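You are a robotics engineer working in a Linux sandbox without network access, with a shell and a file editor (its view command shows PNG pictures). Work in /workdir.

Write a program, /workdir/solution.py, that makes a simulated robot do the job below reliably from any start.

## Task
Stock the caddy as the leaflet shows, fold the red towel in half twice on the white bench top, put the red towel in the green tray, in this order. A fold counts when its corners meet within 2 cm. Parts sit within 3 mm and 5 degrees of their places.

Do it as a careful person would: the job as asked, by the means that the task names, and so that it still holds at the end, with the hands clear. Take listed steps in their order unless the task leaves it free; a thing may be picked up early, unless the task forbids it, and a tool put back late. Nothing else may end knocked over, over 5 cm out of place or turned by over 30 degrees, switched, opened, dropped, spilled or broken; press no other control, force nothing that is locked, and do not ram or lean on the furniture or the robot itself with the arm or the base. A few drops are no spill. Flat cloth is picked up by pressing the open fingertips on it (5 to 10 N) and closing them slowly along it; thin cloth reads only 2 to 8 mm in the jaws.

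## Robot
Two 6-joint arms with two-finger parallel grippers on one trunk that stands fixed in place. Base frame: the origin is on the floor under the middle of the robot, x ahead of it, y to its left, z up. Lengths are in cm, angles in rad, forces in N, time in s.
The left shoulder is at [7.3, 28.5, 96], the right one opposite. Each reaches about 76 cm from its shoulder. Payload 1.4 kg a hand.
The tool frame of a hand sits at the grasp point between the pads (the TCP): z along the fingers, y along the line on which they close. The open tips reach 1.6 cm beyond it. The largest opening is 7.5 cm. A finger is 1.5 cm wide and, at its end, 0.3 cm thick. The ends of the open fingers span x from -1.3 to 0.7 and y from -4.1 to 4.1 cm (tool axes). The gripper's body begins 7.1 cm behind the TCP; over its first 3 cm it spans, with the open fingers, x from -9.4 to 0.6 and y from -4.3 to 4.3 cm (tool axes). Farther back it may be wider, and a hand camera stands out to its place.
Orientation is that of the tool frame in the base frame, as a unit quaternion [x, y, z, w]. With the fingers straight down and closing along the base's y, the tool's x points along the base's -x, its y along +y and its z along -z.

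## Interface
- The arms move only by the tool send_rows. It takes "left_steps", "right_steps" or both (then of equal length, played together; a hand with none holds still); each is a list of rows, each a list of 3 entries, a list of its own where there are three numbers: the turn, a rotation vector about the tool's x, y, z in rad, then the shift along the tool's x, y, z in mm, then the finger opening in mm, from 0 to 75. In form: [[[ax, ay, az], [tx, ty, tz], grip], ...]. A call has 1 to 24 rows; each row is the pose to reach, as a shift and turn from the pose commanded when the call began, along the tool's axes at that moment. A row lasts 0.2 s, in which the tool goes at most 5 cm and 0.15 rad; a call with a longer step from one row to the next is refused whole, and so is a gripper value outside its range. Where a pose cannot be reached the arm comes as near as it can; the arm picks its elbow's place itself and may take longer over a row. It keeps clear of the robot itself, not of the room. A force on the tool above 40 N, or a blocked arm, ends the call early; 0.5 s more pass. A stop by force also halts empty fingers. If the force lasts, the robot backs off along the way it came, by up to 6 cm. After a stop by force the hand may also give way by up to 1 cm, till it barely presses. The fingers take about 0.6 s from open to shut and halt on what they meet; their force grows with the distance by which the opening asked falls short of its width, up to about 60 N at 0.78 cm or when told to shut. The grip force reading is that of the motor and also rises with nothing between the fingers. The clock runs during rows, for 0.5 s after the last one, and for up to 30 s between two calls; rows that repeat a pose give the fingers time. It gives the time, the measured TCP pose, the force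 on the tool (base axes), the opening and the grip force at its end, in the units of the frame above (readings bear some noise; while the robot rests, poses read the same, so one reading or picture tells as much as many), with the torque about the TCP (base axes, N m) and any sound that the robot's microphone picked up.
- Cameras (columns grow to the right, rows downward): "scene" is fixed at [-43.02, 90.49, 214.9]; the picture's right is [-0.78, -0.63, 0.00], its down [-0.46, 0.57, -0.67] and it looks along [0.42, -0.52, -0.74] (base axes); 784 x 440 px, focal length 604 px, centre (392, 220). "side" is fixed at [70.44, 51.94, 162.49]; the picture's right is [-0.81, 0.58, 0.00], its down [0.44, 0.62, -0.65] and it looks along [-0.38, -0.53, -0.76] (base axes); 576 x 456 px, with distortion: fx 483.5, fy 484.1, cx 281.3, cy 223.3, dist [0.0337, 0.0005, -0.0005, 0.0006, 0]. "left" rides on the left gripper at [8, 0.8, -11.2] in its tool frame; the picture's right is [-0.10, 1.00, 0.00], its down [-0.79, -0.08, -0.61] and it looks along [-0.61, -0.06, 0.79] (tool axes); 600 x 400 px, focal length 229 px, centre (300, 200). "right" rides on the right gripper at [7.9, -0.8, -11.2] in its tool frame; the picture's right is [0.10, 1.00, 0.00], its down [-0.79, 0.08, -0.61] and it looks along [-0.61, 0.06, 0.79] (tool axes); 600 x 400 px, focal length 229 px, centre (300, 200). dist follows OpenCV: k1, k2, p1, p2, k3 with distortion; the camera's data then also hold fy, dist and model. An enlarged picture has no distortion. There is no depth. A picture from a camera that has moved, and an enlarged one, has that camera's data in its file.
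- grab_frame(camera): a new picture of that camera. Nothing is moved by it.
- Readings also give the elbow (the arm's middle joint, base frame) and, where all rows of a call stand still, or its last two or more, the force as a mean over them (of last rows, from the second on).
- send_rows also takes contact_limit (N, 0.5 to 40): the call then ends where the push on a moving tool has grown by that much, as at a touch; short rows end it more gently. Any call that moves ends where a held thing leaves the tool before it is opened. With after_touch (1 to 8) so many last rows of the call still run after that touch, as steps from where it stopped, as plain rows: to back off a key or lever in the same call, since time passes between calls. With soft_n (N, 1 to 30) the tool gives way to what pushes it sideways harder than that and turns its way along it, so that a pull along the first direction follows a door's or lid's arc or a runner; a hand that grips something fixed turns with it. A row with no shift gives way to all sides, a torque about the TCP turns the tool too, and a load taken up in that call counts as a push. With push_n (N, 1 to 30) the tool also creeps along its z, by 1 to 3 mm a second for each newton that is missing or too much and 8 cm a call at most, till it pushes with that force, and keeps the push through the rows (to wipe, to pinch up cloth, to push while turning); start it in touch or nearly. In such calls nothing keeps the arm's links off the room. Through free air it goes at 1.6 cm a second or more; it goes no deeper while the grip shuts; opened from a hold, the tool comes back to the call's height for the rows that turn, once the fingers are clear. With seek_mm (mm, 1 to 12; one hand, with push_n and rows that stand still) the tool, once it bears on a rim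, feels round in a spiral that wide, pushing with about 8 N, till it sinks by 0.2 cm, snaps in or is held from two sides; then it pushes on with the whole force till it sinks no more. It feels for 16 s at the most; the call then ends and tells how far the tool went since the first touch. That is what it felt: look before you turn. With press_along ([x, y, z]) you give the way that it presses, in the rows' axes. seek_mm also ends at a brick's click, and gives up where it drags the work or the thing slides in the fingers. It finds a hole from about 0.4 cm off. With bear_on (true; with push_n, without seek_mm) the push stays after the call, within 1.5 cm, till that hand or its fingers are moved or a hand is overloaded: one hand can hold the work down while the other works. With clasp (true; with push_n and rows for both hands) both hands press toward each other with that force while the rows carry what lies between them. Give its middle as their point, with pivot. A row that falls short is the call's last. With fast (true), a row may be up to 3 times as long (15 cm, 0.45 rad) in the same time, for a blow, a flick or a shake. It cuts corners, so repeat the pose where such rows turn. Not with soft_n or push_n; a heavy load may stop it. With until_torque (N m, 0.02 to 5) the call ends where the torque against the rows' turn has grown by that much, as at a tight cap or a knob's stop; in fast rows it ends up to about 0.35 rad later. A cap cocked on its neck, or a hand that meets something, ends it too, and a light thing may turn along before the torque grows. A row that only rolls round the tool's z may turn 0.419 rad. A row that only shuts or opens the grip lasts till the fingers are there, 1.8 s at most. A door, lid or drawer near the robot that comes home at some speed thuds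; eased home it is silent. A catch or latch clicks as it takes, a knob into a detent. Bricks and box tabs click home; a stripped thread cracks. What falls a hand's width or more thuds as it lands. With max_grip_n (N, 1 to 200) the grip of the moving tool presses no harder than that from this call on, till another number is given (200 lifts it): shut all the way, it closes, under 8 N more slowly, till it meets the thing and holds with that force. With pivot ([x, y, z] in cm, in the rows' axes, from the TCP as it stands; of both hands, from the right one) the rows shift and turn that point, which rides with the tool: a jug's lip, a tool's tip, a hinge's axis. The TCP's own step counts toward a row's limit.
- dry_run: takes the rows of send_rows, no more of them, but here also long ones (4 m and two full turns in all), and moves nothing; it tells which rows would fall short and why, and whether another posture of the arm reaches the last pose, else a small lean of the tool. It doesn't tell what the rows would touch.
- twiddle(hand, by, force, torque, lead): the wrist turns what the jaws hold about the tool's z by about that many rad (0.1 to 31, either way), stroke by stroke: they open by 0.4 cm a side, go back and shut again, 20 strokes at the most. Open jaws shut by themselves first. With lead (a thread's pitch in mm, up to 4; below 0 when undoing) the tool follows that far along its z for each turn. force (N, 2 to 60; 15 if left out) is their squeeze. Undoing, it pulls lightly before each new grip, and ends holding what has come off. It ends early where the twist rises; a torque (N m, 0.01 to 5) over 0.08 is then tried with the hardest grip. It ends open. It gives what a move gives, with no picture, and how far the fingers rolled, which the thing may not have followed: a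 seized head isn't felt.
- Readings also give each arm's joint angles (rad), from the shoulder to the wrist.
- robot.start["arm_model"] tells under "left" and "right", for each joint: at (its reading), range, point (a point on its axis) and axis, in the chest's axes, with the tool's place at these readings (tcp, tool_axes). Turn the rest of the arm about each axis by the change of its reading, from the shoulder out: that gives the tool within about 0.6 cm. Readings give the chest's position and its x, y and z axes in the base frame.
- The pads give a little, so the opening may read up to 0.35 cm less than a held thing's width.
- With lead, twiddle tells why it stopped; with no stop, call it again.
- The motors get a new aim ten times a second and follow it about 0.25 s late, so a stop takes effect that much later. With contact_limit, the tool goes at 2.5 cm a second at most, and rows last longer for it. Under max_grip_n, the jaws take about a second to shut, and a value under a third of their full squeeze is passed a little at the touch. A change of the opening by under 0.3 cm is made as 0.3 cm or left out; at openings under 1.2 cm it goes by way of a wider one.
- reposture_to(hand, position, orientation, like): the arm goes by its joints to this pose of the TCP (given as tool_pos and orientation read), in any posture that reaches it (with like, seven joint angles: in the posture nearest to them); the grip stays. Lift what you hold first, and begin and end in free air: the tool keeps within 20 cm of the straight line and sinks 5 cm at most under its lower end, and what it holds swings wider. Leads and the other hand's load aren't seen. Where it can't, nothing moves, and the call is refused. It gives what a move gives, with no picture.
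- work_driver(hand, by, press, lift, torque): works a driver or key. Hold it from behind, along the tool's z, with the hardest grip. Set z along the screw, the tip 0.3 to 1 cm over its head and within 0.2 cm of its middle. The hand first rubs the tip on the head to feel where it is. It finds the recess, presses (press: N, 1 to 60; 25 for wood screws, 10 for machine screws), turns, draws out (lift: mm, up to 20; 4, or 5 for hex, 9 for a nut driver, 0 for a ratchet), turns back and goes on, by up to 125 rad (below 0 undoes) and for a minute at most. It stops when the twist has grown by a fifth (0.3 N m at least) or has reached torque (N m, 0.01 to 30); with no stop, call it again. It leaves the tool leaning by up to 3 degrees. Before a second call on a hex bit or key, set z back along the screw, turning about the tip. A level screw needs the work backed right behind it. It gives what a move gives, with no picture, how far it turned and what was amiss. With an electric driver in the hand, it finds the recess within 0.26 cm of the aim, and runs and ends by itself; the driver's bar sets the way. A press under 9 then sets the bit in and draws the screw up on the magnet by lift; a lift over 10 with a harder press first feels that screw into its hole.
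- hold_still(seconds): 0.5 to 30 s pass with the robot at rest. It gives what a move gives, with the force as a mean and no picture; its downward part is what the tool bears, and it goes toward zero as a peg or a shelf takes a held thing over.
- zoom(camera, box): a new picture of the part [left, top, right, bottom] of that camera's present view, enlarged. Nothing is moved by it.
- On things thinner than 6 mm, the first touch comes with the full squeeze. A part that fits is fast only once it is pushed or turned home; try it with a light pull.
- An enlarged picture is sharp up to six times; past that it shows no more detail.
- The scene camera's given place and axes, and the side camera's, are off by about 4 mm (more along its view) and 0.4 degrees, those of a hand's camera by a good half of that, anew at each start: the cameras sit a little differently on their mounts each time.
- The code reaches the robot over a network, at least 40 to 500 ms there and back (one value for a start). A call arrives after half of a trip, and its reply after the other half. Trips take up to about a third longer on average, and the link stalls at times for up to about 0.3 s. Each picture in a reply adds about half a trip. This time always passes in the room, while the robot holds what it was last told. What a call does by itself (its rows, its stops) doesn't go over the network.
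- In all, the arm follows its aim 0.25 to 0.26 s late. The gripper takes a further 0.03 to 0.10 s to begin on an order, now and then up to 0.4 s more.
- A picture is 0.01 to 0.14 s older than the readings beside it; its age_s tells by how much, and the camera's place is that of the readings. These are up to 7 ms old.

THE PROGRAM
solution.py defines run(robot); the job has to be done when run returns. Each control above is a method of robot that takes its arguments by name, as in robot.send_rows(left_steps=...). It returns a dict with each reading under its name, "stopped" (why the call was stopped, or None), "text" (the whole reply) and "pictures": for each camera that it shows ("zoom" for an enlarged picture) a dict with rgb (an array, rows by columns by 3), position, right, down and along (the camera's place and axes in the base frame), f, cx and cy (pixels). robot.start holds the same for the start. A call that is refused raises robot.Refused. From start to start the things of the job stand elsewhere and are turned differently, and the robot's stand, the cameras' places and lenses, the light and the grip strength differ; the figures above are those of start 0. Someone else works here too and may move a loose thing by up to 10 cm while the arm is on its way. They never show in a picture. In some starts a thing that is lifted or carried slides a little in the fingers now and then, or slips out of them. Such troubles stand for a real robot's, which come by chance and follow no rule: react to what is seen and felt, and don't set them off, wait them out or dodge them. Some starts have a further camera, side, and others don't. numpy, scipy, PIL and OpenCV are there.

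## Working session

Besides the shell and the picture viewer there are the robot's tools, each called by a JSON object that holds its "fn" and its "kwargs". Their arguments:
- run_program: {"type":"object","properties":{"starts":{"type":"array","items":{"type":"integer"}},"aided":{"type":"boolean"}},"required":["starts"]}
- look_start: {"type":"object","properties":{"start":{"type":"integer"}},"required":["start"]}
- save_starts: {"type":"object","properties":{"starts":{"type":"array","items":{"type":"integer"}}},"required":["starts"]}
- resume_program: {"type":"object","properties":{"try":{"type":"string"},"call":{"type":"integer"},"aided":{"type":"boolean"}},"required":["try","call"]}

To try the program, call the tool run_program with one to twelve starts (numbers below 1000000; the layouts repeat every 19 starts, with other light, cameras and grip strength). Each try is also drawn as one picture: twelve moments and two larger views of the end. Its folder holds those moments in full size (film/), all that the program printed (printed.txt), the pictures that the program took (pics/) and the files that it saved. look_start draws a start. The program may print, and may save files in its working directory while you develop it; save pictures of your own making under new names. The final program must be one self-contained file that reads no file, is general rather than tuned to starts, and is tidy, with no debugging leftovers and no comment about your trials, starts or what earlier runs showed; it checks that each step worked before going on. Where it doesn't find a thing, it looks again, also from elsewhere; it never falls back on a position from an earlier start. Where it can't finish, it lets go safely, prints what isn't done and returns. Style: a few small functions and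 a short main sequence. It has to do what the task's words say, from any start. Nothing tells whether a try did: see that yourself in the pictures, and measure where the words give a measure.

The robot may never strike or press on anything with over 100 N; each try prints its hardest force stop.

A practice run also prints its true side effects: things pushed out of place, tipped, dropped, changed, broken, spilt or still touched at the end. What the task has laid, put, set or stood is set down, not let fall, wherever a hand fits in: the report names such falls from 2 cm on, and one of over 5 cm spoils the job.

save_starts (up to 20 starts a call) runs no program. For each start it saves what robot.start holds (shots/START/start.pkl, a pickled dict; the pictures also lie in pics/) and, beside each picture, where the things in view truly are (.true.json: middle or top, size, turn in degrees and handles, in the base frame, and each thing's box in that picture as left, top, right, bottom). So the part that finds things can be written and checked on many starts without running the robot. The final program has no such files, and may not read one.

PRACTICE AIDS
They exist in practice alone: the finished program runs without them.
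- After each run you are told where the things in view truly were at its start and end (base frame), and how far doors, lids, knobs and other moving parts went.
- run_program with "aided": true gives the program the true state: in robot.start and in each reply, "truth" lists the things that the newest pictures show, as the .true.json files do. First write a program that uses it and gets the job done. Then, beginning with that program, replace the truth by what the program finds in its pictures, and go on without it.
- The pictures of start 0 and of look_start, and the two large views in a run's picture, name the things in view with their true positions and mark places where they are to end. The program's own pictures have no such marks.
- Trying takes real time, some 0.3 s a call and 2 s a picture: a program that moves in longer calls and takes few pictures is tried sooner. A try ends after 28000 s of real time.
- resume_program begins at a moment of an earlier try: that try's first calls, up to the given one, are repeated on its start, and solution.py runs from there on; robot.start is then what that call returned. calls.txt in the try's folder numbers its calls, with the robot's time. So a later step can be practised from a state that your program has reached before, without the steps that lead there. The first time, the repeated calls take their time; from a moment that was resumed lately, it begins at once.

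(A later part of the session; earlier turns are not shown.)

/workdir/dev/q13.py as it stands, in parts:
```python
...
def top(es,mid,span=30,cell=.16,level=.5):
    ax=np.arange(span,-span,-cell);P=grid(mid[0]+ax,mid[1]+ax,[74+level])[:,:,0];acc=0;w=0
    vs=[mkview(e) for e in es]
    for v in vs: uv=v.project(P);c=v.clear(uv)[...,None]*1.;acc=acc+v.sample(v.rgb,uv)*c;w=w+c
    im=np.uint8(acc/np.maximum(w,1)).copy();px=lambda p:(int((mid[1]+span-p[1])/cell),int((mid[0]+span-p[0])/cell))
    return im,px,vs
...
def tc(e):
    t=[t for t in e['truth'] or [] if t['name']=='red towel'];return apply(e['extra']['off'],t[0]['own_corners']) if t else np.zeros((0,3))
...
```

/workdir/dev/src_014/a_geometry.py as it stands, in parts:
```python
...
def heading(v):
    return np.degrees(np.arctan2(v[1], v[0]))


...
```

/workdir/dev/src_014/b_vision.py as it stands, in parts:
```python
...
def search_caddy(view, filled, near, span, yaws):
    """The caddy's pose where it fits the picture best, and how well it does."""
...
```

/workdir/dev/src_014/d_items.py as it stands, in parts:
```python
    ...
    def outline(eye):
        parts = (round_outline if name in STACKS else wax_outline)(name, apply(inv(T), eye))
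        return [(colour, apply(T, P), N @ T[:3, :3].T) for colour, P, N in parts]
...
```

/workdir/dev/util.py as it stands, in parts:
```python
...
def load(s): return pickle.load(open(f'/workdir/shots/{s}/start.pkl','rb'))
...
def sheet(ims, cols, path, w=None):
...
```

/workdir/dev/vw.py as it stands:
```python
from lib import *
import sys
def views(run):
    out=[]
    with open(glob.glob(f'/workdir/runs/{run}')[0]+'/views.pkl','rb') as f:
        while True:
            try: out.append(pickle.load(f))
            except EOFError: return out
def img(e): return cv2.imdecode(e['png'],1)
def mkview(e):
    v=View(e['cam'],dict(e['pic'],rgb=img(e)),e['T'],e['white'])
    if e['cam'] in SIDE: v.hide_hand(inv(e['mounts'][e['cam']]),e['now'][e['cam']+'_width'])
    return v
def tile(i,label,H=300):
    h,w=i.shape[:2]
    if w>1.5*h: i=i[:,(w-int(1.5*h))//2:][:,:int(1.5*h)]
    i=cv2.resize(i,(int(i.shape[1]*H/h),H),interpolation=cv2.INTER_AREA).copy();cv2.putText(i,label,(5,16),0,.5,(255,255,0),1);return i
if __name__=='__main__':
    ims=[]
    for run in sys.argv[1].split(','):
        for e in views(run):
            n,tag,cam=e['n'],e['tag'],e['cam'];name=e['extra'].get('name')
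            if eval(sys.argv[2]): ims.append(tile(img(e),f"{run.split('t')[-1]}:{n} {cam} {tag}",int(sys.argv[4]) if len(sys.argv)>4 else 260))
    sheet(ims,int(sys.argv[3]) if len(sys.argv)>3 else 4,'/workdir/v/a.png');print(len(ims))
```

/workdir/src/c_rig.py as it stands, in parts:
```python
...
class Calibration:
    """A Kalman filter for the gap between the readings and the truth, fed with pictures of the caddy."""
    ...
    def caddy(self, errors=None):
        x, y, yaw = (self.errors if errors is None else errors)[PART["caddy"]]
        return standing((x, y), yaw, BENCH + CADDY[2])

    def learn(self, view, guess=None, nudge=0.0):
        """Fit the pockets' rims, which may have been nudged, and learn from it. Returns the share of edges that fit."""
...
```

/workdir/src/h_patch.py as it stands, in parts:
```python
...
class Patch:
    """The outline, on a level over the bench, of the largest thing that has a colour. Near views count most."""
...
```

```bash
cd /workdir; cat src/b_vision.py
```

```text
# ---------------------------------------------------------------- pictures

# Colours as (red over green, blue over yellow), in logarithms against the bench top, with their spread.
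COLOURS = {"horn": (1.05, -0.65, 0.2), "lotion": (0.62, -1.1, 0.16), "spray": (0.3, 0.55, 0.2),
           "teal": (-0.7, 0.45, 0.17), "grey": (-0.09, 0.2, 0.09), "pink": (0.48, 0.04, 0.12),
           "green": (-0.55, -0.08, 0.18), "blue": (-0.4, 0.7, 0.17), "yellow": (0.17, -1.15, 0.16),
           "towel": (0.55, -0.25, 0.22), "tray": (-0.45, -0.08, 0.18)}


def camera_pose(picture):
    axes = np.stack([picture["right"], picture["down"], picture["along"]], 1)
    return pose(picture["position"], Rotation.from_matrix(axes).as_matrix())


class View:
    """A picture with its camera's pose."""

    def __init__(self, camera, picture, T, white):
        self.camera, self.rgb = camera, picture["rgb"].astype(np.float32)
        self.read, self.T, self.f = camera_pose(picture), T, picture["f"]
        self.centre = np.array([picture["cx"], picture["cy"]])
        self.size = np.array(self.rgb.shape[1::-1])
        self.white = self.bench_colour() if white is None else white
        r, g, b = np.log((cv2.GaussianBlur(self.rgb, (0, 0), 0.7) + 15) / (self.white + 15)).transpose(2, 0, 1).astype(np.float32)
        self.hue, self.light = np.dstack([r - g, b - (r + g) / 2]), (r + g + b) / 3
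        self.tones = np.dstack([self.hue, self.light])
        self.maps, self.free = {}, np.ones(self.light.shape, np.uint8)

    def bench_colour(self):
        uv = self.project(grid(np.arange(36, 70), np.arange(-55, 56), [BENCH])[:, :, 0])
        seen = self.sample(self.rgb, uv).reshape(-1, 3)
        pale = seen[(seen.min(1) > 0.6 * seen.max(1)) & (seen.mean(1) > 70)]
        return np.median(pale if len(pale) > 20 else self.rgb.reshape(-1, 3), 0)

    def project(self, points):
        p = apply(inv(self.T), points)
        return self.centre + self.f * p[..., :2] / np.maximum(p[..., 2:], 0.5)

    def rays(self, uv):
        d = (np.asarray(uv) - self.centre) / self.f
        return np.concatenate([d, np.ones_like(d[..., :1])], -1) @ self.T[:3, :3].T

    def on_level(self, uv, z):
        d = self.rays(uv)
        return self.T[:3, 3] + d * (z - self.T[2, 3]) / np.minimum(d[..., 2:], -0.01)

    def inside(self, uv, margin=2):
        return ((uv > margin) & (uv < self.size - margin)).all(-1)

    def hide(self, points):
        """Mark the part of the picture that a convex thing covers."""
        cv2.fillConvexPoly(self.free, cv2.convexHull(np.clip(self.project(points), -2e4, 2e4).astype(np.int32)), 0)

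    def hide_hand(self, from_camera, opening):
        palm = grid([-9.4, 1.2], [-4.6, 4.6], [-6.0, -13.0]).reshape(-1, 3)
        for part in (finger_points(opening, -1), finger_points(opening, 1), palm):
            self.hide(apply(self.T @ from_camera, part))

    def clear(self, uv):
        u, v = np.moveaxis(np.clip(uv, 0, self.size - 1).astype(int), -1, 0)
        return self.inside(uv) & (self.free[v, u] > 0)

    @staticmethod
    def sample(image, uv):
        return cv2.remap(image, np.clip(uv - 0.5, -9e3, 9e3).astype(np.float32), None, cv2.INTER_LINEAR)

    def like(self, colour):
        """For each pixel, how much it looks like the colour, from 0 to 1."""
        if colour == "pale" and colour not in self.maps:
            self.maps[colour] = np.clip(2.2 - norm(self.hue, axis=2) / 0.2, 0, 1) * np.clip(self.light * 4 + 3, 0, 1)
        if colour not in self.maps:
            *hue, spread = COLOURS[colour]
            u = unit(np.array(hue))
            along, across = self.hue @ u / norm(hue), self.hue @ [-u[1], u[0]]
            alike = np.clip((along - 0.3) / 0.4, 0, 1) * np.exp(-0.5 * (across / spread) ** 2)
            if colour == "grey":
                alike *= np.clip(3.2 - along, 0, 1) * np.clip((self.light + 1.15) / 0.2, 0, 1)
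            self.maps[colour] = alike.astype(np.float32)
        return self.maps[colour]


def find_edges(view, colour, uv, normal, reach):
    """Along each normal, the distance in pixels to where the colour ends, and how plain that edge is."""
    steps = np.arange(-np.ceil(reach) - 4, np.ceil(reach) + 4.1, 0.5)
    line = uv[:, None] + normal[:, None] * steps[:, None]
    aside = normal[:, None, ::-1] * [1, -1]
    rgb = sum(view.sample(view.rgb, line + k * aside) for k in (-1, 0, 1)) / (3 * view.white.mean())
    sharp = norm(ndimage.gaussian_filter1d(rgb, 1.6, 1, order=1), axis=2)
    if colour:
        fall = -ndimage.gaussian_filter1d(view.sample(view.like(colour), line), 4, 1, order=1)
        score = np.clip(fall * 14, 0, 1) * sharp
    else:
        score = sharp
    k = (score * np.exp(-0.5 * (steps / reach) ** 2))[:, 8:-8].argmax(1) + 8
    rows = np.arange(len(uv))
    a, b, c = (sharp[rows, k + i] for i in (-1, 0, 1))
    fine = np.clip((a - c) / np.minimum(2 * (a - 2 * b + c), -1e-6), -1.5, 1.5)
    plain = np.clip(score[rows, k] / 0.012 - 0.3, 0, 1) * view.inside(line[:, 0]) * view.inside(line[:, -1])
    return steps[k] + fine / 2, plain


def fit_outline(view, outline, T0, prior, reach, guess=None):
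    """Refine a thing's pose T0 from its edges, which lie within reach of where the guess puts them.

    outline(eye) gives (colour, points, outward normals) in the thing's frame; prior is the covariance
    of a twist in that frame. Returns the twist, its covariance and the share of the edges that fit.
    """
    x = np.zeros(6) if guess is None else twist(inv(T0) @ guess)
    known = inv(prior + 1e-10 * np.eye(6))
    scale = view.f / norm(view.T[:3, 3] - T0[:3, 3])
    blur = max(0.6, view.f / 700)
    for width in np.geomspace(max(reach * scale, 3), 2.5 * blur, 6):
        T = nudged(T0, x)
        points, found, normals, weights = [], [], [], []
        for colour, P, N in outline(apply(inv(T), view.T[:3, 3])):
            uv = view.project(apply(T, P[:, 0]))
            if not view.inside(uv).any():
                continue
            normal = unit(view.project(apply(T, P[:, 1])) - uv)[:, ::-1] * [1, -1]
            normal *= np.sign(((view.project(apply(T, P[:, 0] + 0.02 * N)) - uv) * normal).sum(1, keepdims=True))
            off, plain = find_edges(view, colour, uv, normal, width)
            keep = view.inside(uv, 6) & view.clear(uv + 3 * normal) & view.clear(uv - 3 * normal)
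            points.append(P[keep, 0])
            found.append((uv + normal * off[:, None])[keep])
            normals.append(normal[keep])
            weights.append(plain[keep])
        if sum(map(len, points)) < 10:
            return x * 0, prior, 0.0
        points, found, normals, weights = map(np.concatenate, (points, found, normals, weights))

        def miss(x):
            return ((view.project(apply(nudged(T0, x), points)) - found) * normals).sum(1)

        J = np.stack([(miss(x + d) - miss(x)) / 1e-4 for d in 1e-4 * np.eye(6)], 1)
        noise = max(blur, width / 3) ** 2 * max(1, len(points) / 40)
        for _ in range(5):
            r = miss(x)
            w = weights / (1 + (r / (0.35 * width)) ** 2) ** 2 / noise
            information = J.T @ (J * w[:, None]) + known
            x = x - np.linalg.solve(information, J.T @ (w * r) + known @ x)
    return x, inv(information), float(np.mean(weights * (abs(miss(x)) < 2 * blur)))


# ---------------------------------------------------------------- the caddy

# Pockets in the leaflet's order: place in the caddy's frame (on its top, x toward the back row) and radius.
POCKETS = {"spray": (6.2, -7.0, 1.85), "lotion": (6.2, 0.0, 2.35), "horn": (6.2, 7.0, 2.1),
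           "grey": (0.0, -5.0, None), "teal": (0.0, 5.0, None),
           "yellow": (-5.8, -8.1, 1.4), "blue": (-5.8, -2.7, 1.4), "green": (-5.8, 2.7, 1.4), "pink": (-5.8, 8.1, 1.4)}
CADDY, SLOT, RIM, POCKET_DEPTH, WOOD = (9.5, 11.0, 3.0), (1.2, 4.2), 0.4, 2.2, (0.17, -0.35)


def rim(name, out):
    """Points round a pocket, that far out from its edge, and their outward normals."""
    x, y, radius = POCKETS[name]
    if radius:
        N = np.c_[ray(np.arange(0, 360, 12)), np.zeros(30)]
        return [x, y, 0] + N * (radius + out), N
    long = [(s * (SLOT[0] + out), t, 0, s, 0, 0) for s in (-1, 1) for t in np.linspace(-3.9, 3.9, 12)]
    short = [(t, s * (SLOT[1] + out), 0, 0, s, 0) for s in (-1, 1) for t in np.linspace(-0.9, 0.9, 5)]
    both = np.array(long + short)
    return [x, y, 0] + both[:, :3], both[:, 3:]


def segments(points, along):
    """Short pieces of an edge: each point with a second one a little farther along the edge."""
    return np.stack([points, points + 0.02 * np.asarray(along)], 1)


def rims_outline(names):
    parts = []
    for name in names:
        (inner, N), (outer, _) = rim(name, 0), rim(name, RIM)
        along = np.cross(np.r_[N, N], UP)
        parts.append((name, segments(np.r_[inner, outer], along), np.r_[-N, N]))
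    return lambda eye: parts


def caddy_template(filled, yaw, cell):
    """The caddy from above, in hue and lightness, with a strip of bench round it."""
    axis = np.arange(-12.5, 12.51, cell)
    p = grid(axis, axis) @ standing((0, 0), yaw)[:2, :2]
    image = np.zeros((len(axis), len(axis), 3), np.float32)
    image[(abs(p) < CADDY[:2]).all(-1)] = (*WOOD, -0.2)
    for name, (x, y, radius) in POCKETS.items():
        out = norm(p - (x, y), axis=-1) - radius if radius else (abs(p - (x, y)) - SLOT).max(-1)
        image[out < RIM] = (*COLOURS[name][:2], -0.5)
        if name not in filled:
            image[out < 0] = (*WOOD, -0.8)
    return image


def search_caddy(view, filled, near, span, yaws):
    """The caddy's pose where it fits the picture best, and how well it does."""
    cell = 0.25

    def detail(image):
        return cv2.GaussianBlur(image, (0, 0), 0.3 / cell) - 0.8 * cv2.GaussianBlur(image, (0, 0), 1.5 / cell)

    axis = np.arange(-span - 12.5, span + 12.51, cell)
    plane = grid(near[0] + axis, near[1] + axis, [BENCH + CADDY[2]])[:, :, 0]
    uv = view.project(plane)
    seen = detail(view.sample(view.tones, uv)) * view.clear(uv)[..., None]
    seen = (np.tanh(seen * 3) + 0.01 * np.sin(plane * 9)).astype(np.float32)
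    best = -1.0, None
    for yaw in yaws:
        template = np.tanh(detail(caddy_template(filled, yaw, cell)) * 3)
        score = cv2.matchTemplate(seen, template, cv2.TM_CCOEFF_NORMED)
        i, j = np.add(np.unravel_index(score.argmax(), score.shape), len(template) // 2)
        if score.max() > best[0]:
            best = float(score.max()), standing(plane[i, j], yaw, BENCH + CADDY[2])
    return best[::-1]
```

```bash
cd /workdir/dev; python3 vw.py 015_start58,015_start67,015_start62 "tag=='cal' and cam=='left'" 3 280; cat > q16.py <<'E'
from vw import *
for s in sys.argv[1:]:
    V=views(s)
    for e in V:
        if e['tag']=='cal' and e['cam']=='left':
            v=mkview(e);c=Calibration(e['mounts']);c.errors=e['errors'].copy();c.doubt=e['doubt'].copy()
            yaw=heading(c.caddy()[:,0]);g,sc=search_caddy(v,(),c.caddy()[:2,3],6,yaw+np.arange(-9,10,1.5))
            g2,sc2=search_caddy(v,(),c.caddy()[:2,3],12,yaw+np.arange(-15,16,1.5))
            d=(g-c.caddy())[:2,3].round(1);d2=(g2-c.caddy())[:2,3].round(1);dy=round(heading(g2[:,0])-yaw,1)
            print(s,e['n'],round(sc,2),d,round(sc2,2),d2,dy,'share',round(c.learn(v,g),2),e['white'].round())
E
python3 q16.py 015_start58 015_start67 015_start62 015_start74
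```

```text
9
015_start58 6 0.25 [ 6.  -1.5] 0.25 [  7.2 -10.2] 7.5 share 0.04 [161. 134. 115.]
015_start58 7 0.29 [ 3.2 -2.2] 0.38 [ 3.8 -8.8] 3.0 share 0.04 [161. 134. 115.]
015_start58 8 0.33 [ 4.2 -1.5] 0.4 [ 5.  -8.2] 4.5 share 0.03 [161. 134. 115.]
015_start67 6 0.24 [ 1.8 -6. ] 0.32 [ 1.8 -7.2] -3.0 share 0.97 [125. 104.  89.]
015_start67 7 0.24 [ 0.8 -0.5] 0.3 [ 0.2 -8.5] -4.5 share 0.04 [125. 104.  89.]
015_start67 8 0.26 [ 0.8 -0.5] 0.37 [ 0.5 -7.5] -4.5 share 0.03 [125. 104.  89.]
015_start62 6 0.68 [ 1.2 -1.7] 0.68 [ 1.2 -1.7] 1.5 share 1.0 [159. 129. 112.]
015_start62 7 0.79 [ 0.  -0.2] 0.79 [ 0.  -0.2] 0.0 share 1.0 [159. 129. 112.]
015_start62 8 0.78 [0. 0.] 0.78 [0. 0.] 0.0 share 0.97 [159. 129. 112.]
015_start74 6 0.69 [ 1.5 -2. ] 0.69 [ 1.5 -2. ] 1.5 share 0.99 [137. 118. 106.]
015_start74 7 0.81 [-0.2  0.2] 0.81 [-0.2  0.2] 0.0 share 0.98 [137. 118. 106.]
015_start74 8 0.83 [-0.2  0. ] 0.83 [-0.2  0. ] 0.0 share 1.0 [137. 118. 106.]
```

View /workdir/v/a.png

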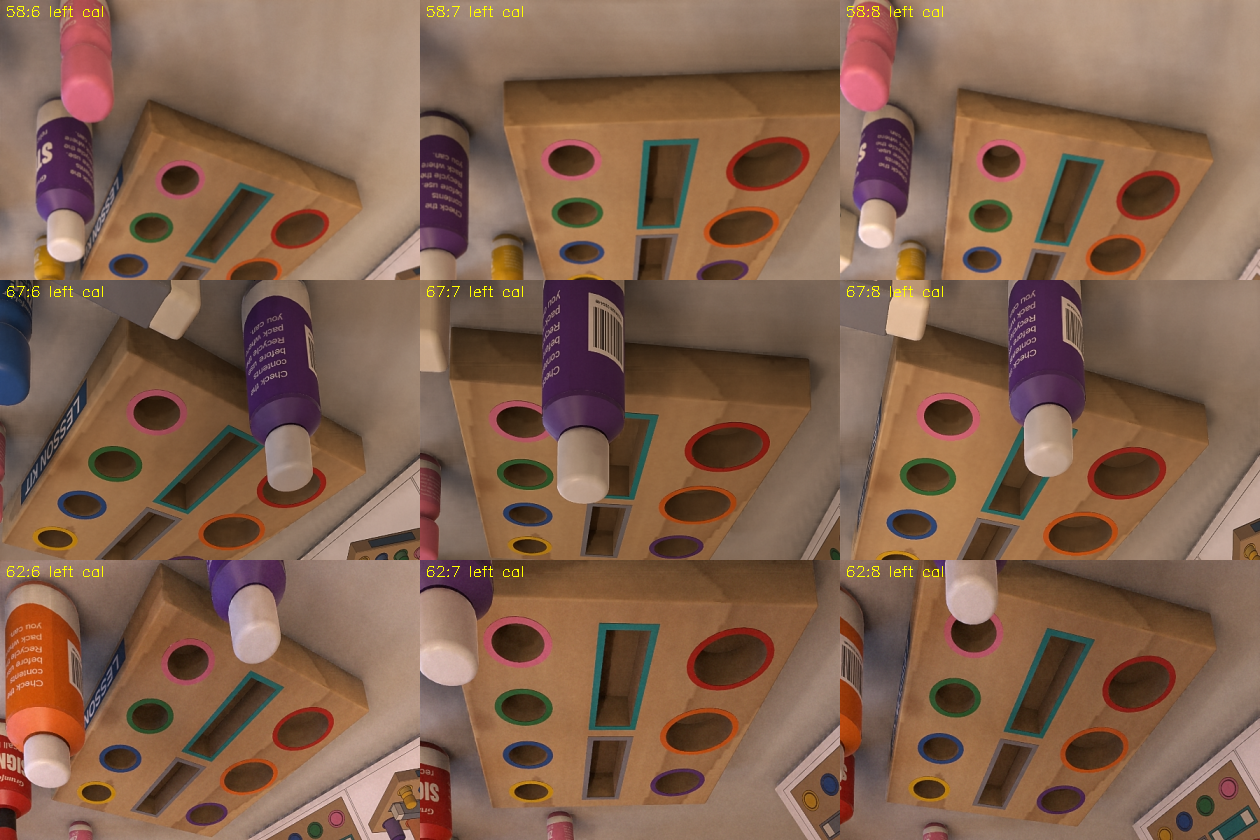

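```bash
cd /workdir/dev; python3 vw.py 015_start74,015_start94 "tag=='spread' and 65<=n<=72 and cam in SIDE" 4 215;  for s in 73 76 68; do echo "== $s"; sed -n '/STOCKED/,$p' ../runs/015_start$s/log.txt | head -$([ $s = 68 ] && echo 0 || echo 32) | cut -c1-200; done; tail -22 ../runs/015_start68/log.txt | head -9 | cut -c1-220
```

```text
14
== 73
[455 626 p61] STOCKED
[463 636 p64] TRAY [-0.3   0.18] [22.2  29.52] 0.0 True
[467 642 p66] EDGE 20.2 19.7
[470 646 p68] SEE area 420 [22.82 26.09] yaw 19.6 [39.86  8.1 ] True flat False far [13.57 -2.99] [ -6.14 -12.42]
[470 646 p68] > spread
[470 647 p68] SBS [ 26.1  11.5 -13.9   0. ] [32.1 -5.5 50.   0. ]
[476 653 p70]   prepinch w 3.81 3.74 24.7 11.3 74.3 | 38.8 14.5 74.3 | 51.2 11.6 76.8 | 31.4 -6.9 74.3 0.35 79.5 tips [26.2 11.2 79.9] [32.1 -5.5 80.2]
[476 653 p70]   aim (0, array([ 1.33, -0.42])) (3, array([0.49, 1.5 ]))
[478 654 p70] NOTE left  pproached as far as the arm can: row 1 (row 1: the arm would meet the other arm; short by 1.0 cm and 0.07 rad) spread
[478 654 p70] BLOCKED spread press gather
[480 655 p70] NOTE left  proached as far as the arm can: row 1 (row 1: the arm would meet the other arm; short by 1.3 cm and 0.035 rad) spread
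[480 655 p70] NOTE right approached as far as the arm can: row 1 (row 1: the arm would meet the other arm; short by 0.6 cm and 0.0 rad) spread
[480 655 p70] BLOCKED spread press gather
[484 659 p70] NOTE right approached as far as the arm can: row 1 (row 1: the arm would meet the other arm; short by 0.6 cm and 0.0 rad) spread
[484 659 p70] BLOCKED spread pinch g
[484 659 p70] FAIL spread the fingers hold no cloth
[486 660 p70] NOTE left  approached as far as the arm can: row 1 (row 1: the arm would meet the other arm; short by 1.1 cm and 0.0 rad) spread
[493 671 p72] SEE area 419 [22.85 25.88] yaw 19.7 [39.77  8.07] True flat False far [13.39 -3.09] [ -5.36 -11.8 ]
[493 671 p72] > spread
[493 676 p72] SBS [26.  11.5 21.2  0. ] [32.1 -5.5 18.   0. ]
[503 683 p74]   prepinch w 3.81 3.81 24.7 11.3 74.3 | 38.8 14.5 74.3 | 51.2 11.6 76.8 | 31.4 -6.9 74.3 0.35 79.5 tips [25.8 11.4 80. ] [32.  -5.4 80. ]
[503 683 p74]   aim (0, array([ 1.62, -0.41])) (3, array([0.55, 1.4 ]))
[518 730 p74]   pinched w 0.48 0.48 25.4 10.0 76.2 | 38.7 14.7 74.4 | 51.4 11.1 77.0 | 30.5 -5.9 76.0 0.34 80.8 tips [26.5 10.4 76.2] [31.4 -5.4 76.1]
[523 747 p74]   carried w 0.44 0.48 34.0 22.6 105.0 | 36.4 17.6 87.8 | 43.0 -6.3 80.8 | 34.4 -10.6 104.9 0.21 111.1 tips [ 34.6  22.4 105.2] [ 35. -10. 105.]
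[537 807 p74]   carried w 0.44 0.48 23.5 24.4 75.5 | 42.8 19.2 74.3 | 51.4 -10.4 74.3 | 23.4 -12.2 75.7 0.75 80.7 tips [24.1 24.1 75.6] [ 23.9 -11.6  75.7]
[544 823 p74] <spread w 3.03 3.03 20.2 26.2 74.3 | 42.7 19.0 74.3 | 51.5 -10.4 74.3 | 22.8 -14.3 74.3 0.86 77.5 tips [22.1 24.8 96.4] [ 21.2 -12.9  96.2]
[546 828 p76] SEE area 1024 [29.73 40.06] yaw -85.5 [35.25  7.53] True flat False far [4.62 3.32] [-0.39  0.34]
[546 828 p76] > spread
[546 829 p76] SBS [ 21.1  25.5 -50.    0. ] [ 23.  -11.9  50.    0. ]
[552 837 p78]   prepinch w 3.77 3.77 20.2 26.2 74.3 | 42.7 19.0 74.3 | 51.5 -10.4 74.3 | 22.8 -14.3 74.3 0.86 77.5 tips [20.7 25.3 80.2] [ 23.  -11.7  80.1]
[552 837 p78]   aim (0, array([ 0.6 , -0.68])) (3, array([0.56, 1.5 ]))
[552 837 p78] FAIL spread [21. 26.] is out of the left hand's reach
== 76
[368 527 p57] STOCKED
[375 536 p60] TRAY [-0.55  0.59] [22.08 29.52] 0.0 True
[378 541 p62] EDGE 20.2 20.0
[380 544 p64] SEE area 443 [23.68 27.89] yaw 2.2 [49.6  -4.25] True flat False far [6.03 1.6 ] [-1.07 -3.96]
[380 544 p64] > spread
[380 546 p64] SBS [ 36.4   2.8 -10.1   0. ] [ 37.  -14.7  17.    0. ]
[385 552 p66]   prepinch w 3.81 3.75 35.4 2.9 74.3 | 50.2 1.9 74.3 | 60.9 -5.5 77.5 | 35.9 -15.8 74.3 0.35 79.5 tips [36.8  2.4 80.5] [ 37.  -14.5  80. ]
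[385 552 p66]   aim (0, array([ 1.11, -0.28])) (3, array([1.05, 1.05]))
[399 590 p66]   pinched w 0.39 0.24 35.1 2.6 76.8 | 50.1 1.9 74.3 | 61.1 -6.8 77.3 | 35.4 -14.9 76.3 0.34 79.4 tips [36.1  2.5 75.8] [ 36.5 -14.5  76.2]
[403 604 p66]   carried w 0.39 0.21 34.1 13.7 105.9 | 39.1 17.8 84.8 | 30.0 -18.6 78.1 | 34.0 -20.2 104.9 0.23 108.4 tips [ 34.8  13.1 105.1] [ 35.1 -19.6 104.9]
[415 643 p66]   carried w 0.39 0.21 23.4 14.9 76.4 | 48.4 20.1 74.6 | 51.7 -21.5 74.3 | 23.0 -21.8 75.6 0.91 78.3 tips [23.8 14.2 75.5] [ 23.8 -21.   75.4]
[420 653 p66] <spread w 2.94 3.03 23.1 17.9 74.3 | 49.3 20.2 74.5 | 51.8 -21.4 74.3 | 22.7 -22.2 74.6 0.95 76.9 tips [22.  14.6 96.4] [ 21.7 -21.1  96.2]
[424 660 p70] SEE area 1153 [29.77 42.07] yaw -89.6 [37.33 -0.58] True flat True far [-0.29  0.34] [-0.06  0.18]
[424 660 p70] > fold_open
[429 667 p72]   prepinch w 4.5 4.5 23.1 17.9 74.3 | 49.3 20.2 74.5 | 51.8 -21.4 74.3 | 22.7 -22.2 74.6 0.95 76.9 tips [35.3 16.8 80.1] [ 37.7 -19.3  80.4]
[429 667 p72]   aim -14.56 -14.32
[439 690 p72]   pinched w 0.36 0.36 23.0 18.5 74.4 | 47.8 19.7 74.6 | 48.8 -21.9 74.3 | 24.8 -23.0 74.6 0.89 77.6 tips [34.7 17.  76.2] [ 37.2 -19.6  76.1]
[441 698 p72]   carried w 0.36 0.36 34.9 20.3 77.6 | 36.4 19.7 77.5 | 38.4 -21.3 79.0 | 33.7 -20.6 77.7 0.14 92.3 tips [36.1 19.1 90.9] [ 36.2 -18.9  90.8]
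[445 711 p74] NOTE right as far as the arm can: row 10 (row 10: joint 4 at its end (1 is at the shoulder); short by 0.4 cm and 0.0 rad) fold_open
[445 711 p74] BLOCKED fold_open carry g
[445 711 p74] FAIL fold_open the way is blocked
[462 739 p78] SEE area 364 [ 9.85 42.67] yaw 88.3 [51.97  0.32] True flat False far [2.24 1.32] [3.01 0.48]
[462 739 p78] > spread
[462 740 p78] SBS [ 47.9  19.9 -50.    0. ] [ 55.8 -19.4 -50.    0. ]
[471 748 p80]   prepinch w 3.81 3.78 53.3 20.7 74.3 | 54.3 20.1 74.7 | 52.9 -21.3 74.3 | 51.5 -21.0 74.3 0.29 78.7 tips [48.  19.7 80.2] [ 56.  -19.6  80.3]
[471 748 p80]   aim (0, array([-5.39, -0.91])) (2, array([ 1.95, -0.4 ]))
[483 787 p80] FAIL spread the fingers hold no cloth
[492 807 p82] SEE area 360 [ 9.92 42.33] yaw 89.1 [51.58  1.06] True flat False far [2.64 1.34] [2.98 0.76]
[492 807 p82] > spread
[492 808 p82] SBS [55.5 21.  50.   0. ] [ 46.6 -17.7  50.    0. ]
[500 817 p84]   prepinch w 3.78 3.78 52.4 21.2 74.3 | 53.3 20.7 74.5 | 52.8 -20.6 74.3 | 51.3 -20.3 74.3 0.28 78.6 tips [55.2 21.1 79.7] [ 46.9 -17.6  80.1]
[500 817 p84]   aim (1, array([1.94, 1.02])) (3, array([-4.27,  2.18]))
== 68
[581 997 p85] > lay_in_tray
[589 1007 p88] TRAY [-0.52  0.07] [22.24 29.94] -0.3 True
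[592 1011 p89]   nip [40.91  5.14] [ 0.09 -1.  ] rel [-4.55 -0.42]
[602 1042 p89]   nipped w 0.99 7.48 44.3 0.3 74.9 | 45.4 1.3 75.9 | 45.2 0.9 80.4 | 44.8 0.1 79.2 0.23 80.4 tips [41.7 -1.2 74.9]
[606 1072 p89] BLOCKED lay_in_tray carry g
[606 1072 p89] FAIL lay_in_tray the way is blocked
[606 1072 p89] Traceback (most recent call last):
  File "solution.py", line 1779, in run
    rig.extra=dict(off=rig.off);rig.tag='site';site=Site(rig);rig.tag='start';rig.say('DONE',lay_in_tray(rig,site,fold_towel(rig,site)))
```

View /workdir/v/a.png

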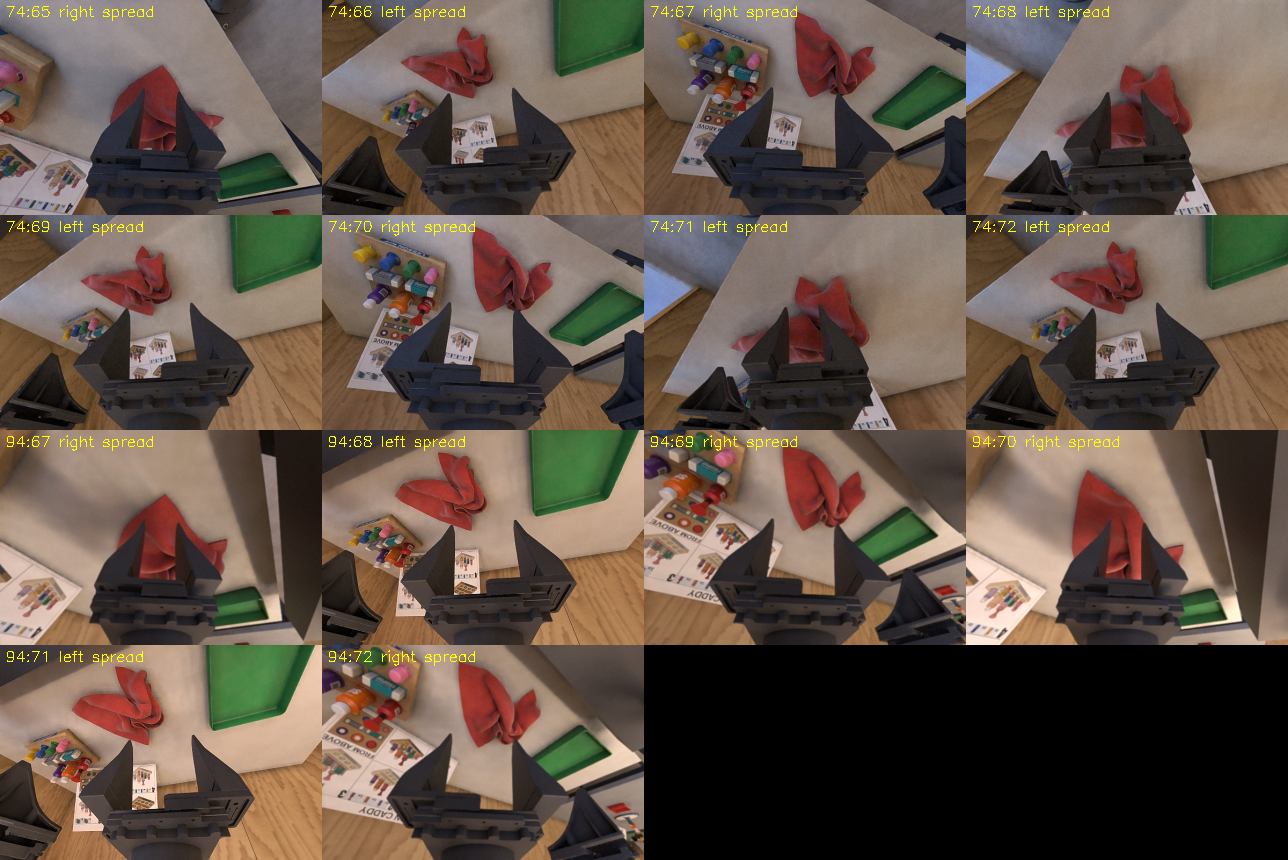

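```bash
cd /workdir/dev; grep -E "F1|F2|END|target" ../runs/015_start{62,70,83,68}/log.txt | cut -d/ -f3- | cut -c1-200; python3 - <<'E'
import pickle
s=pickle.load(open('/workdir/shots/0/start.pkl','rb'))
for j in s['arm_model']['right']['joints'] if 'joints' in s['arm_model']['right'] else s['arm_model']['right']: print(j if not isinstance(j,dict) else j['range'])
E
cat > q17.py <<'E'
from q13 import *
ims=[]
for run,n,xy in [('015_start74',68,(33.1,4.2)),('015_start94',70,(29,-10.5)),('015_start74',71,(33.1,4.2))]:
    e=views(run)[n];C=tc(e);im,px,vs=top((e,),np.array(xy),span=20,cell=.1)
    p=Patch(vs,'towel',.4,np.array(xy))
    for q in p.outline[::4]: cv2.circle(im,px(q),1,(255,255,0),-1)
    for i,c in enumerate(C): cv2.putText(im,str(i),px(c),0,.5,(0,0,255),2)
    cv2.circle(im,px(xy),4,(0,255,0),1)
    ims.append(tile(im,f'{run[-2:]} {n}',400))
sheet(ims,3,'/workdir/v/a.png')
E
python3 q17.py
```

```text
015_start62/log.txt:[439 693 p75] F1 45 [ 0.9 -0.4  0.9] [ 0.8 -0.2  0.3]
015_start62/log.txt:[463 759 p80]   target [-5.01  0.27] [ 0.08 -1.  ] [-4.44  0.55] [ 0.43 -0.9 ]
015_start62/log.txt:[471 782 p82] F2 2.0 plain (-0.9 0.4 0.3) (-0.0 -0.0 0.9) (0.7 0.8 2.1) (0.2 -1.1 2.6) dT [ 0.9  -0.35]
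015_start62/log.txt:[526 966 p91] END 2.1 True (0.4 -0.9 0.7) (-0.0 -0.5 1.2) (-1.0 0.7 1.4) (0.7 0.8 2.7) K [-10.98   5.56]
015_start70/log.txt:[535 892 p89] F1 58 [ 1.  -0.4  1. ] [ 0.8 -0.1  0.3]
015_start70/log.txt:[561 989 p94]   target [-4.84  0.26] [ 0.05 -1.  ] [26.47 -7.19] [-1.   0.1]
015_start70/log.txt:[569 1014 p96] F2 2.1 plain (-1.0 0.2 0.3) (0.1 -0.0 0.9) (0.6 1.0 2.2) (0.3 -1.1 2.6) dT [ 0.9 -0.2]
015_start70/log.txt:[633 1185 p105] END 2.2 True (0.3 -1.1 0.7) (0.1 -0.4 1.1) (-1.1 0.6 1.6) (0.7 0.9 2.4) K [-10.63   5.68]
015_start83/log.txt:[437 686 p74] F1 30 [ 1.8 -0.6  0.8] [ 0.9 -0.6  0.3]
015_start83/log.txt:[461 755 p79]   target [-4.63  0.26] [ 0.08 -1.  ] [-4.22  0.64] [ 0.35 -0.94]
015_start83/log.txt:[469 780 p81] F2 3.3 plain (-1.7 0.5 0.3) (0.2 -0.1 0.6) (0.9 1.3 1.7) (0.7 -1.8 2.3) dT [ 1.55 -0.45]
015_start83/log.txt:[522 951 p90] END 3.3 True (0.1 -2.0 0.7) (-0.1 -0.1 0.7) (-1.1 0.9 1.2) (1.0 1.2 1.8) K [-10.88   5.51]
015_start68/log.txt:[530 842 p74] F1 30 [ 1.6 -0.8  1. ] [ 0.7 -0.3  0.3]
015_start68/log.txt:[556 936 p79]   target [-4.97  0.38] [ 0.04 -1.  ] [-4.51  0.44] [ 0.16 -0.99]
015_start68/log.txt:[566 977 p81] F2 2.2 back (-0.8 0.3 0.3) (0.7 -0.3 0.9) (0.2 1.1 2.6) (-0.1 -1.1 3.0) dT [ 0.1 -0. ]
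at
range
point
axis
slides
tcp
tool_axes
```

View /workdir/v/a.png

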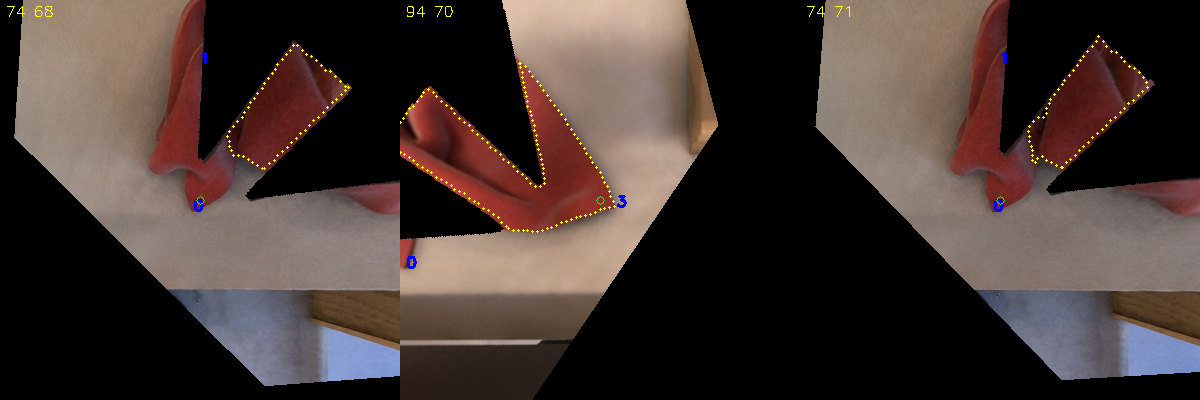

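```bash
cd /workdir/dev; for s in 62 83; do sed -n '/> fold_strip/,/END/p' ../runs/015_start$s/log.txt | cut -d']' -f2- | cut -c1-190; done; python3 - <<'E'
import pickle
s=pickle.load(open('/workdir/shots/0/start.pkl','rb'))
print(s['arm_model']['right']['range'])
E
python3 vw.py 015_start62,015_start83,015_start68 "tag in('zoom2',) or (tag=='fold_strip' and cam=='side')" 3 290
```

```text
 > fold_strip
   nip [ 41.31 -11.1 ] [0.06 1.  ] rel [-5.16  0.42]
   nipped w 7.48 0.78 45.7 30.0 74.3 | 46.6 29.6 75.2 | 47.1 -7.8 75.4 | 46.4 -7.0 74.8 0.48 76.9 tips [42.3 -6.2 74.4]
   carried w 7.48 0.78 48.3 8.3 74.3 | 49.2 7.9 75.2 | 46.6 -17.2 97.0 | 45.8 -16.6 96.2 0.33 98.4 tips [ 42.1 -16.5  95.9]
   carried w 7.48 0.76 48.3 8.3 74.3 | 49.2 7.9 75.2 | 48.5 1.7 80.4 | 48.2 2.2 79.1 0.27 81.6 tips [44.6  3.1 77.7]
   target [-5.01  0.27] [ 0.08 -1.  ] [-4.44  0.55] [ 0.43 -0.9 ]
   carried w 7.48 0.76 48.0 8.7 74.3 | 48.9 8.3 75.3 | 48.5 2.6 79.4 | 48.2 3.1 78.2 0.27 80.6 tips [44.6  4.1 76.7]
 <fold_strip w 7.48 3.16 48.0 8.7 74.3 | 48.9 8.3 74.9 | 49.6 9.1 76.1 | 49.1 7.2 76.6 0.27 78.2 tips [44.4 10.7 96.7]
 F2 2.0 plain (-0.9 0.4 0.3) (-0.0 -0.0 0.9) (0.7 0.8 2.1) (0.2 -1.1 2.6) dT [ 0.9  -0.35]
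 SEE area 328 [16.28 21.25] yaw -86.7 [42.9  -1.49] True flat False far [1.27 0.87] [  1.41 -19.96]
 > lay_in_tray
 TRAY [-0.1   0.65] [22.2  29.88] 0.0 True
   nip [44.74  9.02] [ 0.08 -1.  ] rel [-4.83 -0.04]
   nipped w 1.11 7.51 48.1 4.4 74.7 | 48.3 5.0 75.3 | 49.2 5.4 75.6 | 48.8 4.5 79.6 0.24 79.6 tips [45.7  3.3 74.6]
   carried w 1.05 7.51 47.7 -6.7 95.8 | 47.7 -6.2 96.4 | 48.6 -6.0 97.0 | 46.9 -6.5 100.7 0.11 100.7 tips [45.3 -7.6 95.3]
   carried w 1.03 7.51 56.7 47.9 98.0 | 56.7 48.3 98.4 | 56.1 48.9 98.6 | 55.9 48.6 102.7 0.1 102.7 tips [57.4 45.7 98.1]
   carried w 1.0 7.51 37.5 47.8 75.7 | 37.4 48.2 76.1 | 36.7 48.9 76.2 | 36.0 48.9 80.3 0.23 80.3 tips [38.  45.8 76.1]
 <lay_in_tray w 7.48 7.51 33.4 47.4 74.7 | 33.0 47.8 75.2 | 32.0 49.0 75.4 | 33.7 49.1 76.7 0.26 78.0 tips
 END 2.1 True (0.4 -0.9 0.7) (-0.0 -0.5 1.2) (-1.0 0.7 1.4) (0.7 0.8 2.7) K [-10.98   5.56]
 > fold_strip
   nip [ 38.52 -11.59] [0.06 1.  ] rel [-5.1   0.34]
   nipped w 7.45 0.78 41.7 30.1 74.3 | 43.5 29.4 75.1 | 44.1 -8.2 75.0 | 43.5 -7.7 74.6 0.48 77.1 tips [39.5 -6.6 74.5]
   carried w 7.45 0.75 44.4 9.4 74.3 | 46.3 8.7 75.1 | 43.8 -17.0 96.3 | 43.2 -16.5 95.9 0.33 98.4 tips [ 39.4 -16.1  95.8]
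   carried w 7.45 0.75 44.4 9.4 74.3 | 46.2 8.7 75.1 | 45.8 1.9 79.7 | 45.4 2.2 79.0 0.27 81.0 tips [41.8  3.7 77.6]
   target [-4.63  0.26] [ 0.08 -1.  ] [-4.22  0.64] [ 0.35 -0.94]
   carried w 7.45 0.75 44.3 9.5 74.3 | 46.1 8.9 75.1 | 45.8 2.9 78.9 | 45.5 3.2 78.1 0.27 80.2 tips [41.9  4.8 76.7]
 <fold_strip w 7.45 3.25 44.3 9.5 74.3 | 46.2 8.9 74.6 | 46.9 10.3 75.7 | 46.7 7.2 76.3 0.28 78.1 tips [42.  11.4 96.9]
 F2 3.3 plain (-1.7 0.5 0.3) (0.2 -0.1 0.6) (0.9 1.3 1.7) (0.7 -1.8 2.3) dT [ 1.55 -0.45]
 SEE area 332 [16.55 21.27] yaw -86.6 [40.26 -0.81] True flat False far [1.73 1.18] [  1.87 -20.26]
 > lay_in_tray
 TRAY [0.05 0.03] [22.2  29.64] 0.0 True
   nip [42.39  9.46] [ 0.06 -1.  ] rel [-4.49 -0.82]
   nipped w 1.25 7.5 44.3 4.4 74.9 | 45.6 5.2 75.3 | 46.7 5.2 77.7 | 46.5 4.5 78.4 0.24 78.5 tips [43.1  3.4 74.8]
   carried w 1.15 7.5 43.8 -7.2 95.6 | 44.9 -6.5 96.3 | 45.3 -6.4 99.0 | 44.9 -7.1 99.6 0.1 99.6 tips [42.6 -8.  95.4]
   carried w 1.0 7.5 51.5 47.6 98.5 | 50.9 48.5 98.6 | 51.0 49.6 101.5 | 51.3 50.0 102.0 0.09 102.0 tips [52.7 45.7 98.5]
   carried w 1.0 7.5 32.9 47.4 76.2 | 31.8 47.7 75.8 | 31.6 49.5 78.9 | 31.7 50.0 79.5 0.24 79.7 tips [33.9 45.7 76.3]
 <lay_in_tray w 7.47 7.5 28.7 46.5 74.7 | 28.5 48.5 74.7 | 27.5 49.5 75.2 | 29.6 49.8 75.8 0.27 78.2 tips
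 END 3.3 True (0.1 -2.0 0.7) (-0.1 -0.1 0.7) (-1.1 0.9 1.2) (1.0 1.2 1.8) K [-10.88   5.51]
[[-2.58309, 3.01942], [-1.53589, 2.05949], [0.0, 0.0], [0.03491, 3.05433], [-1.53589, 1.53589], [0.03491, 3.10669], [-2.05949, 2.05949]]
15
```

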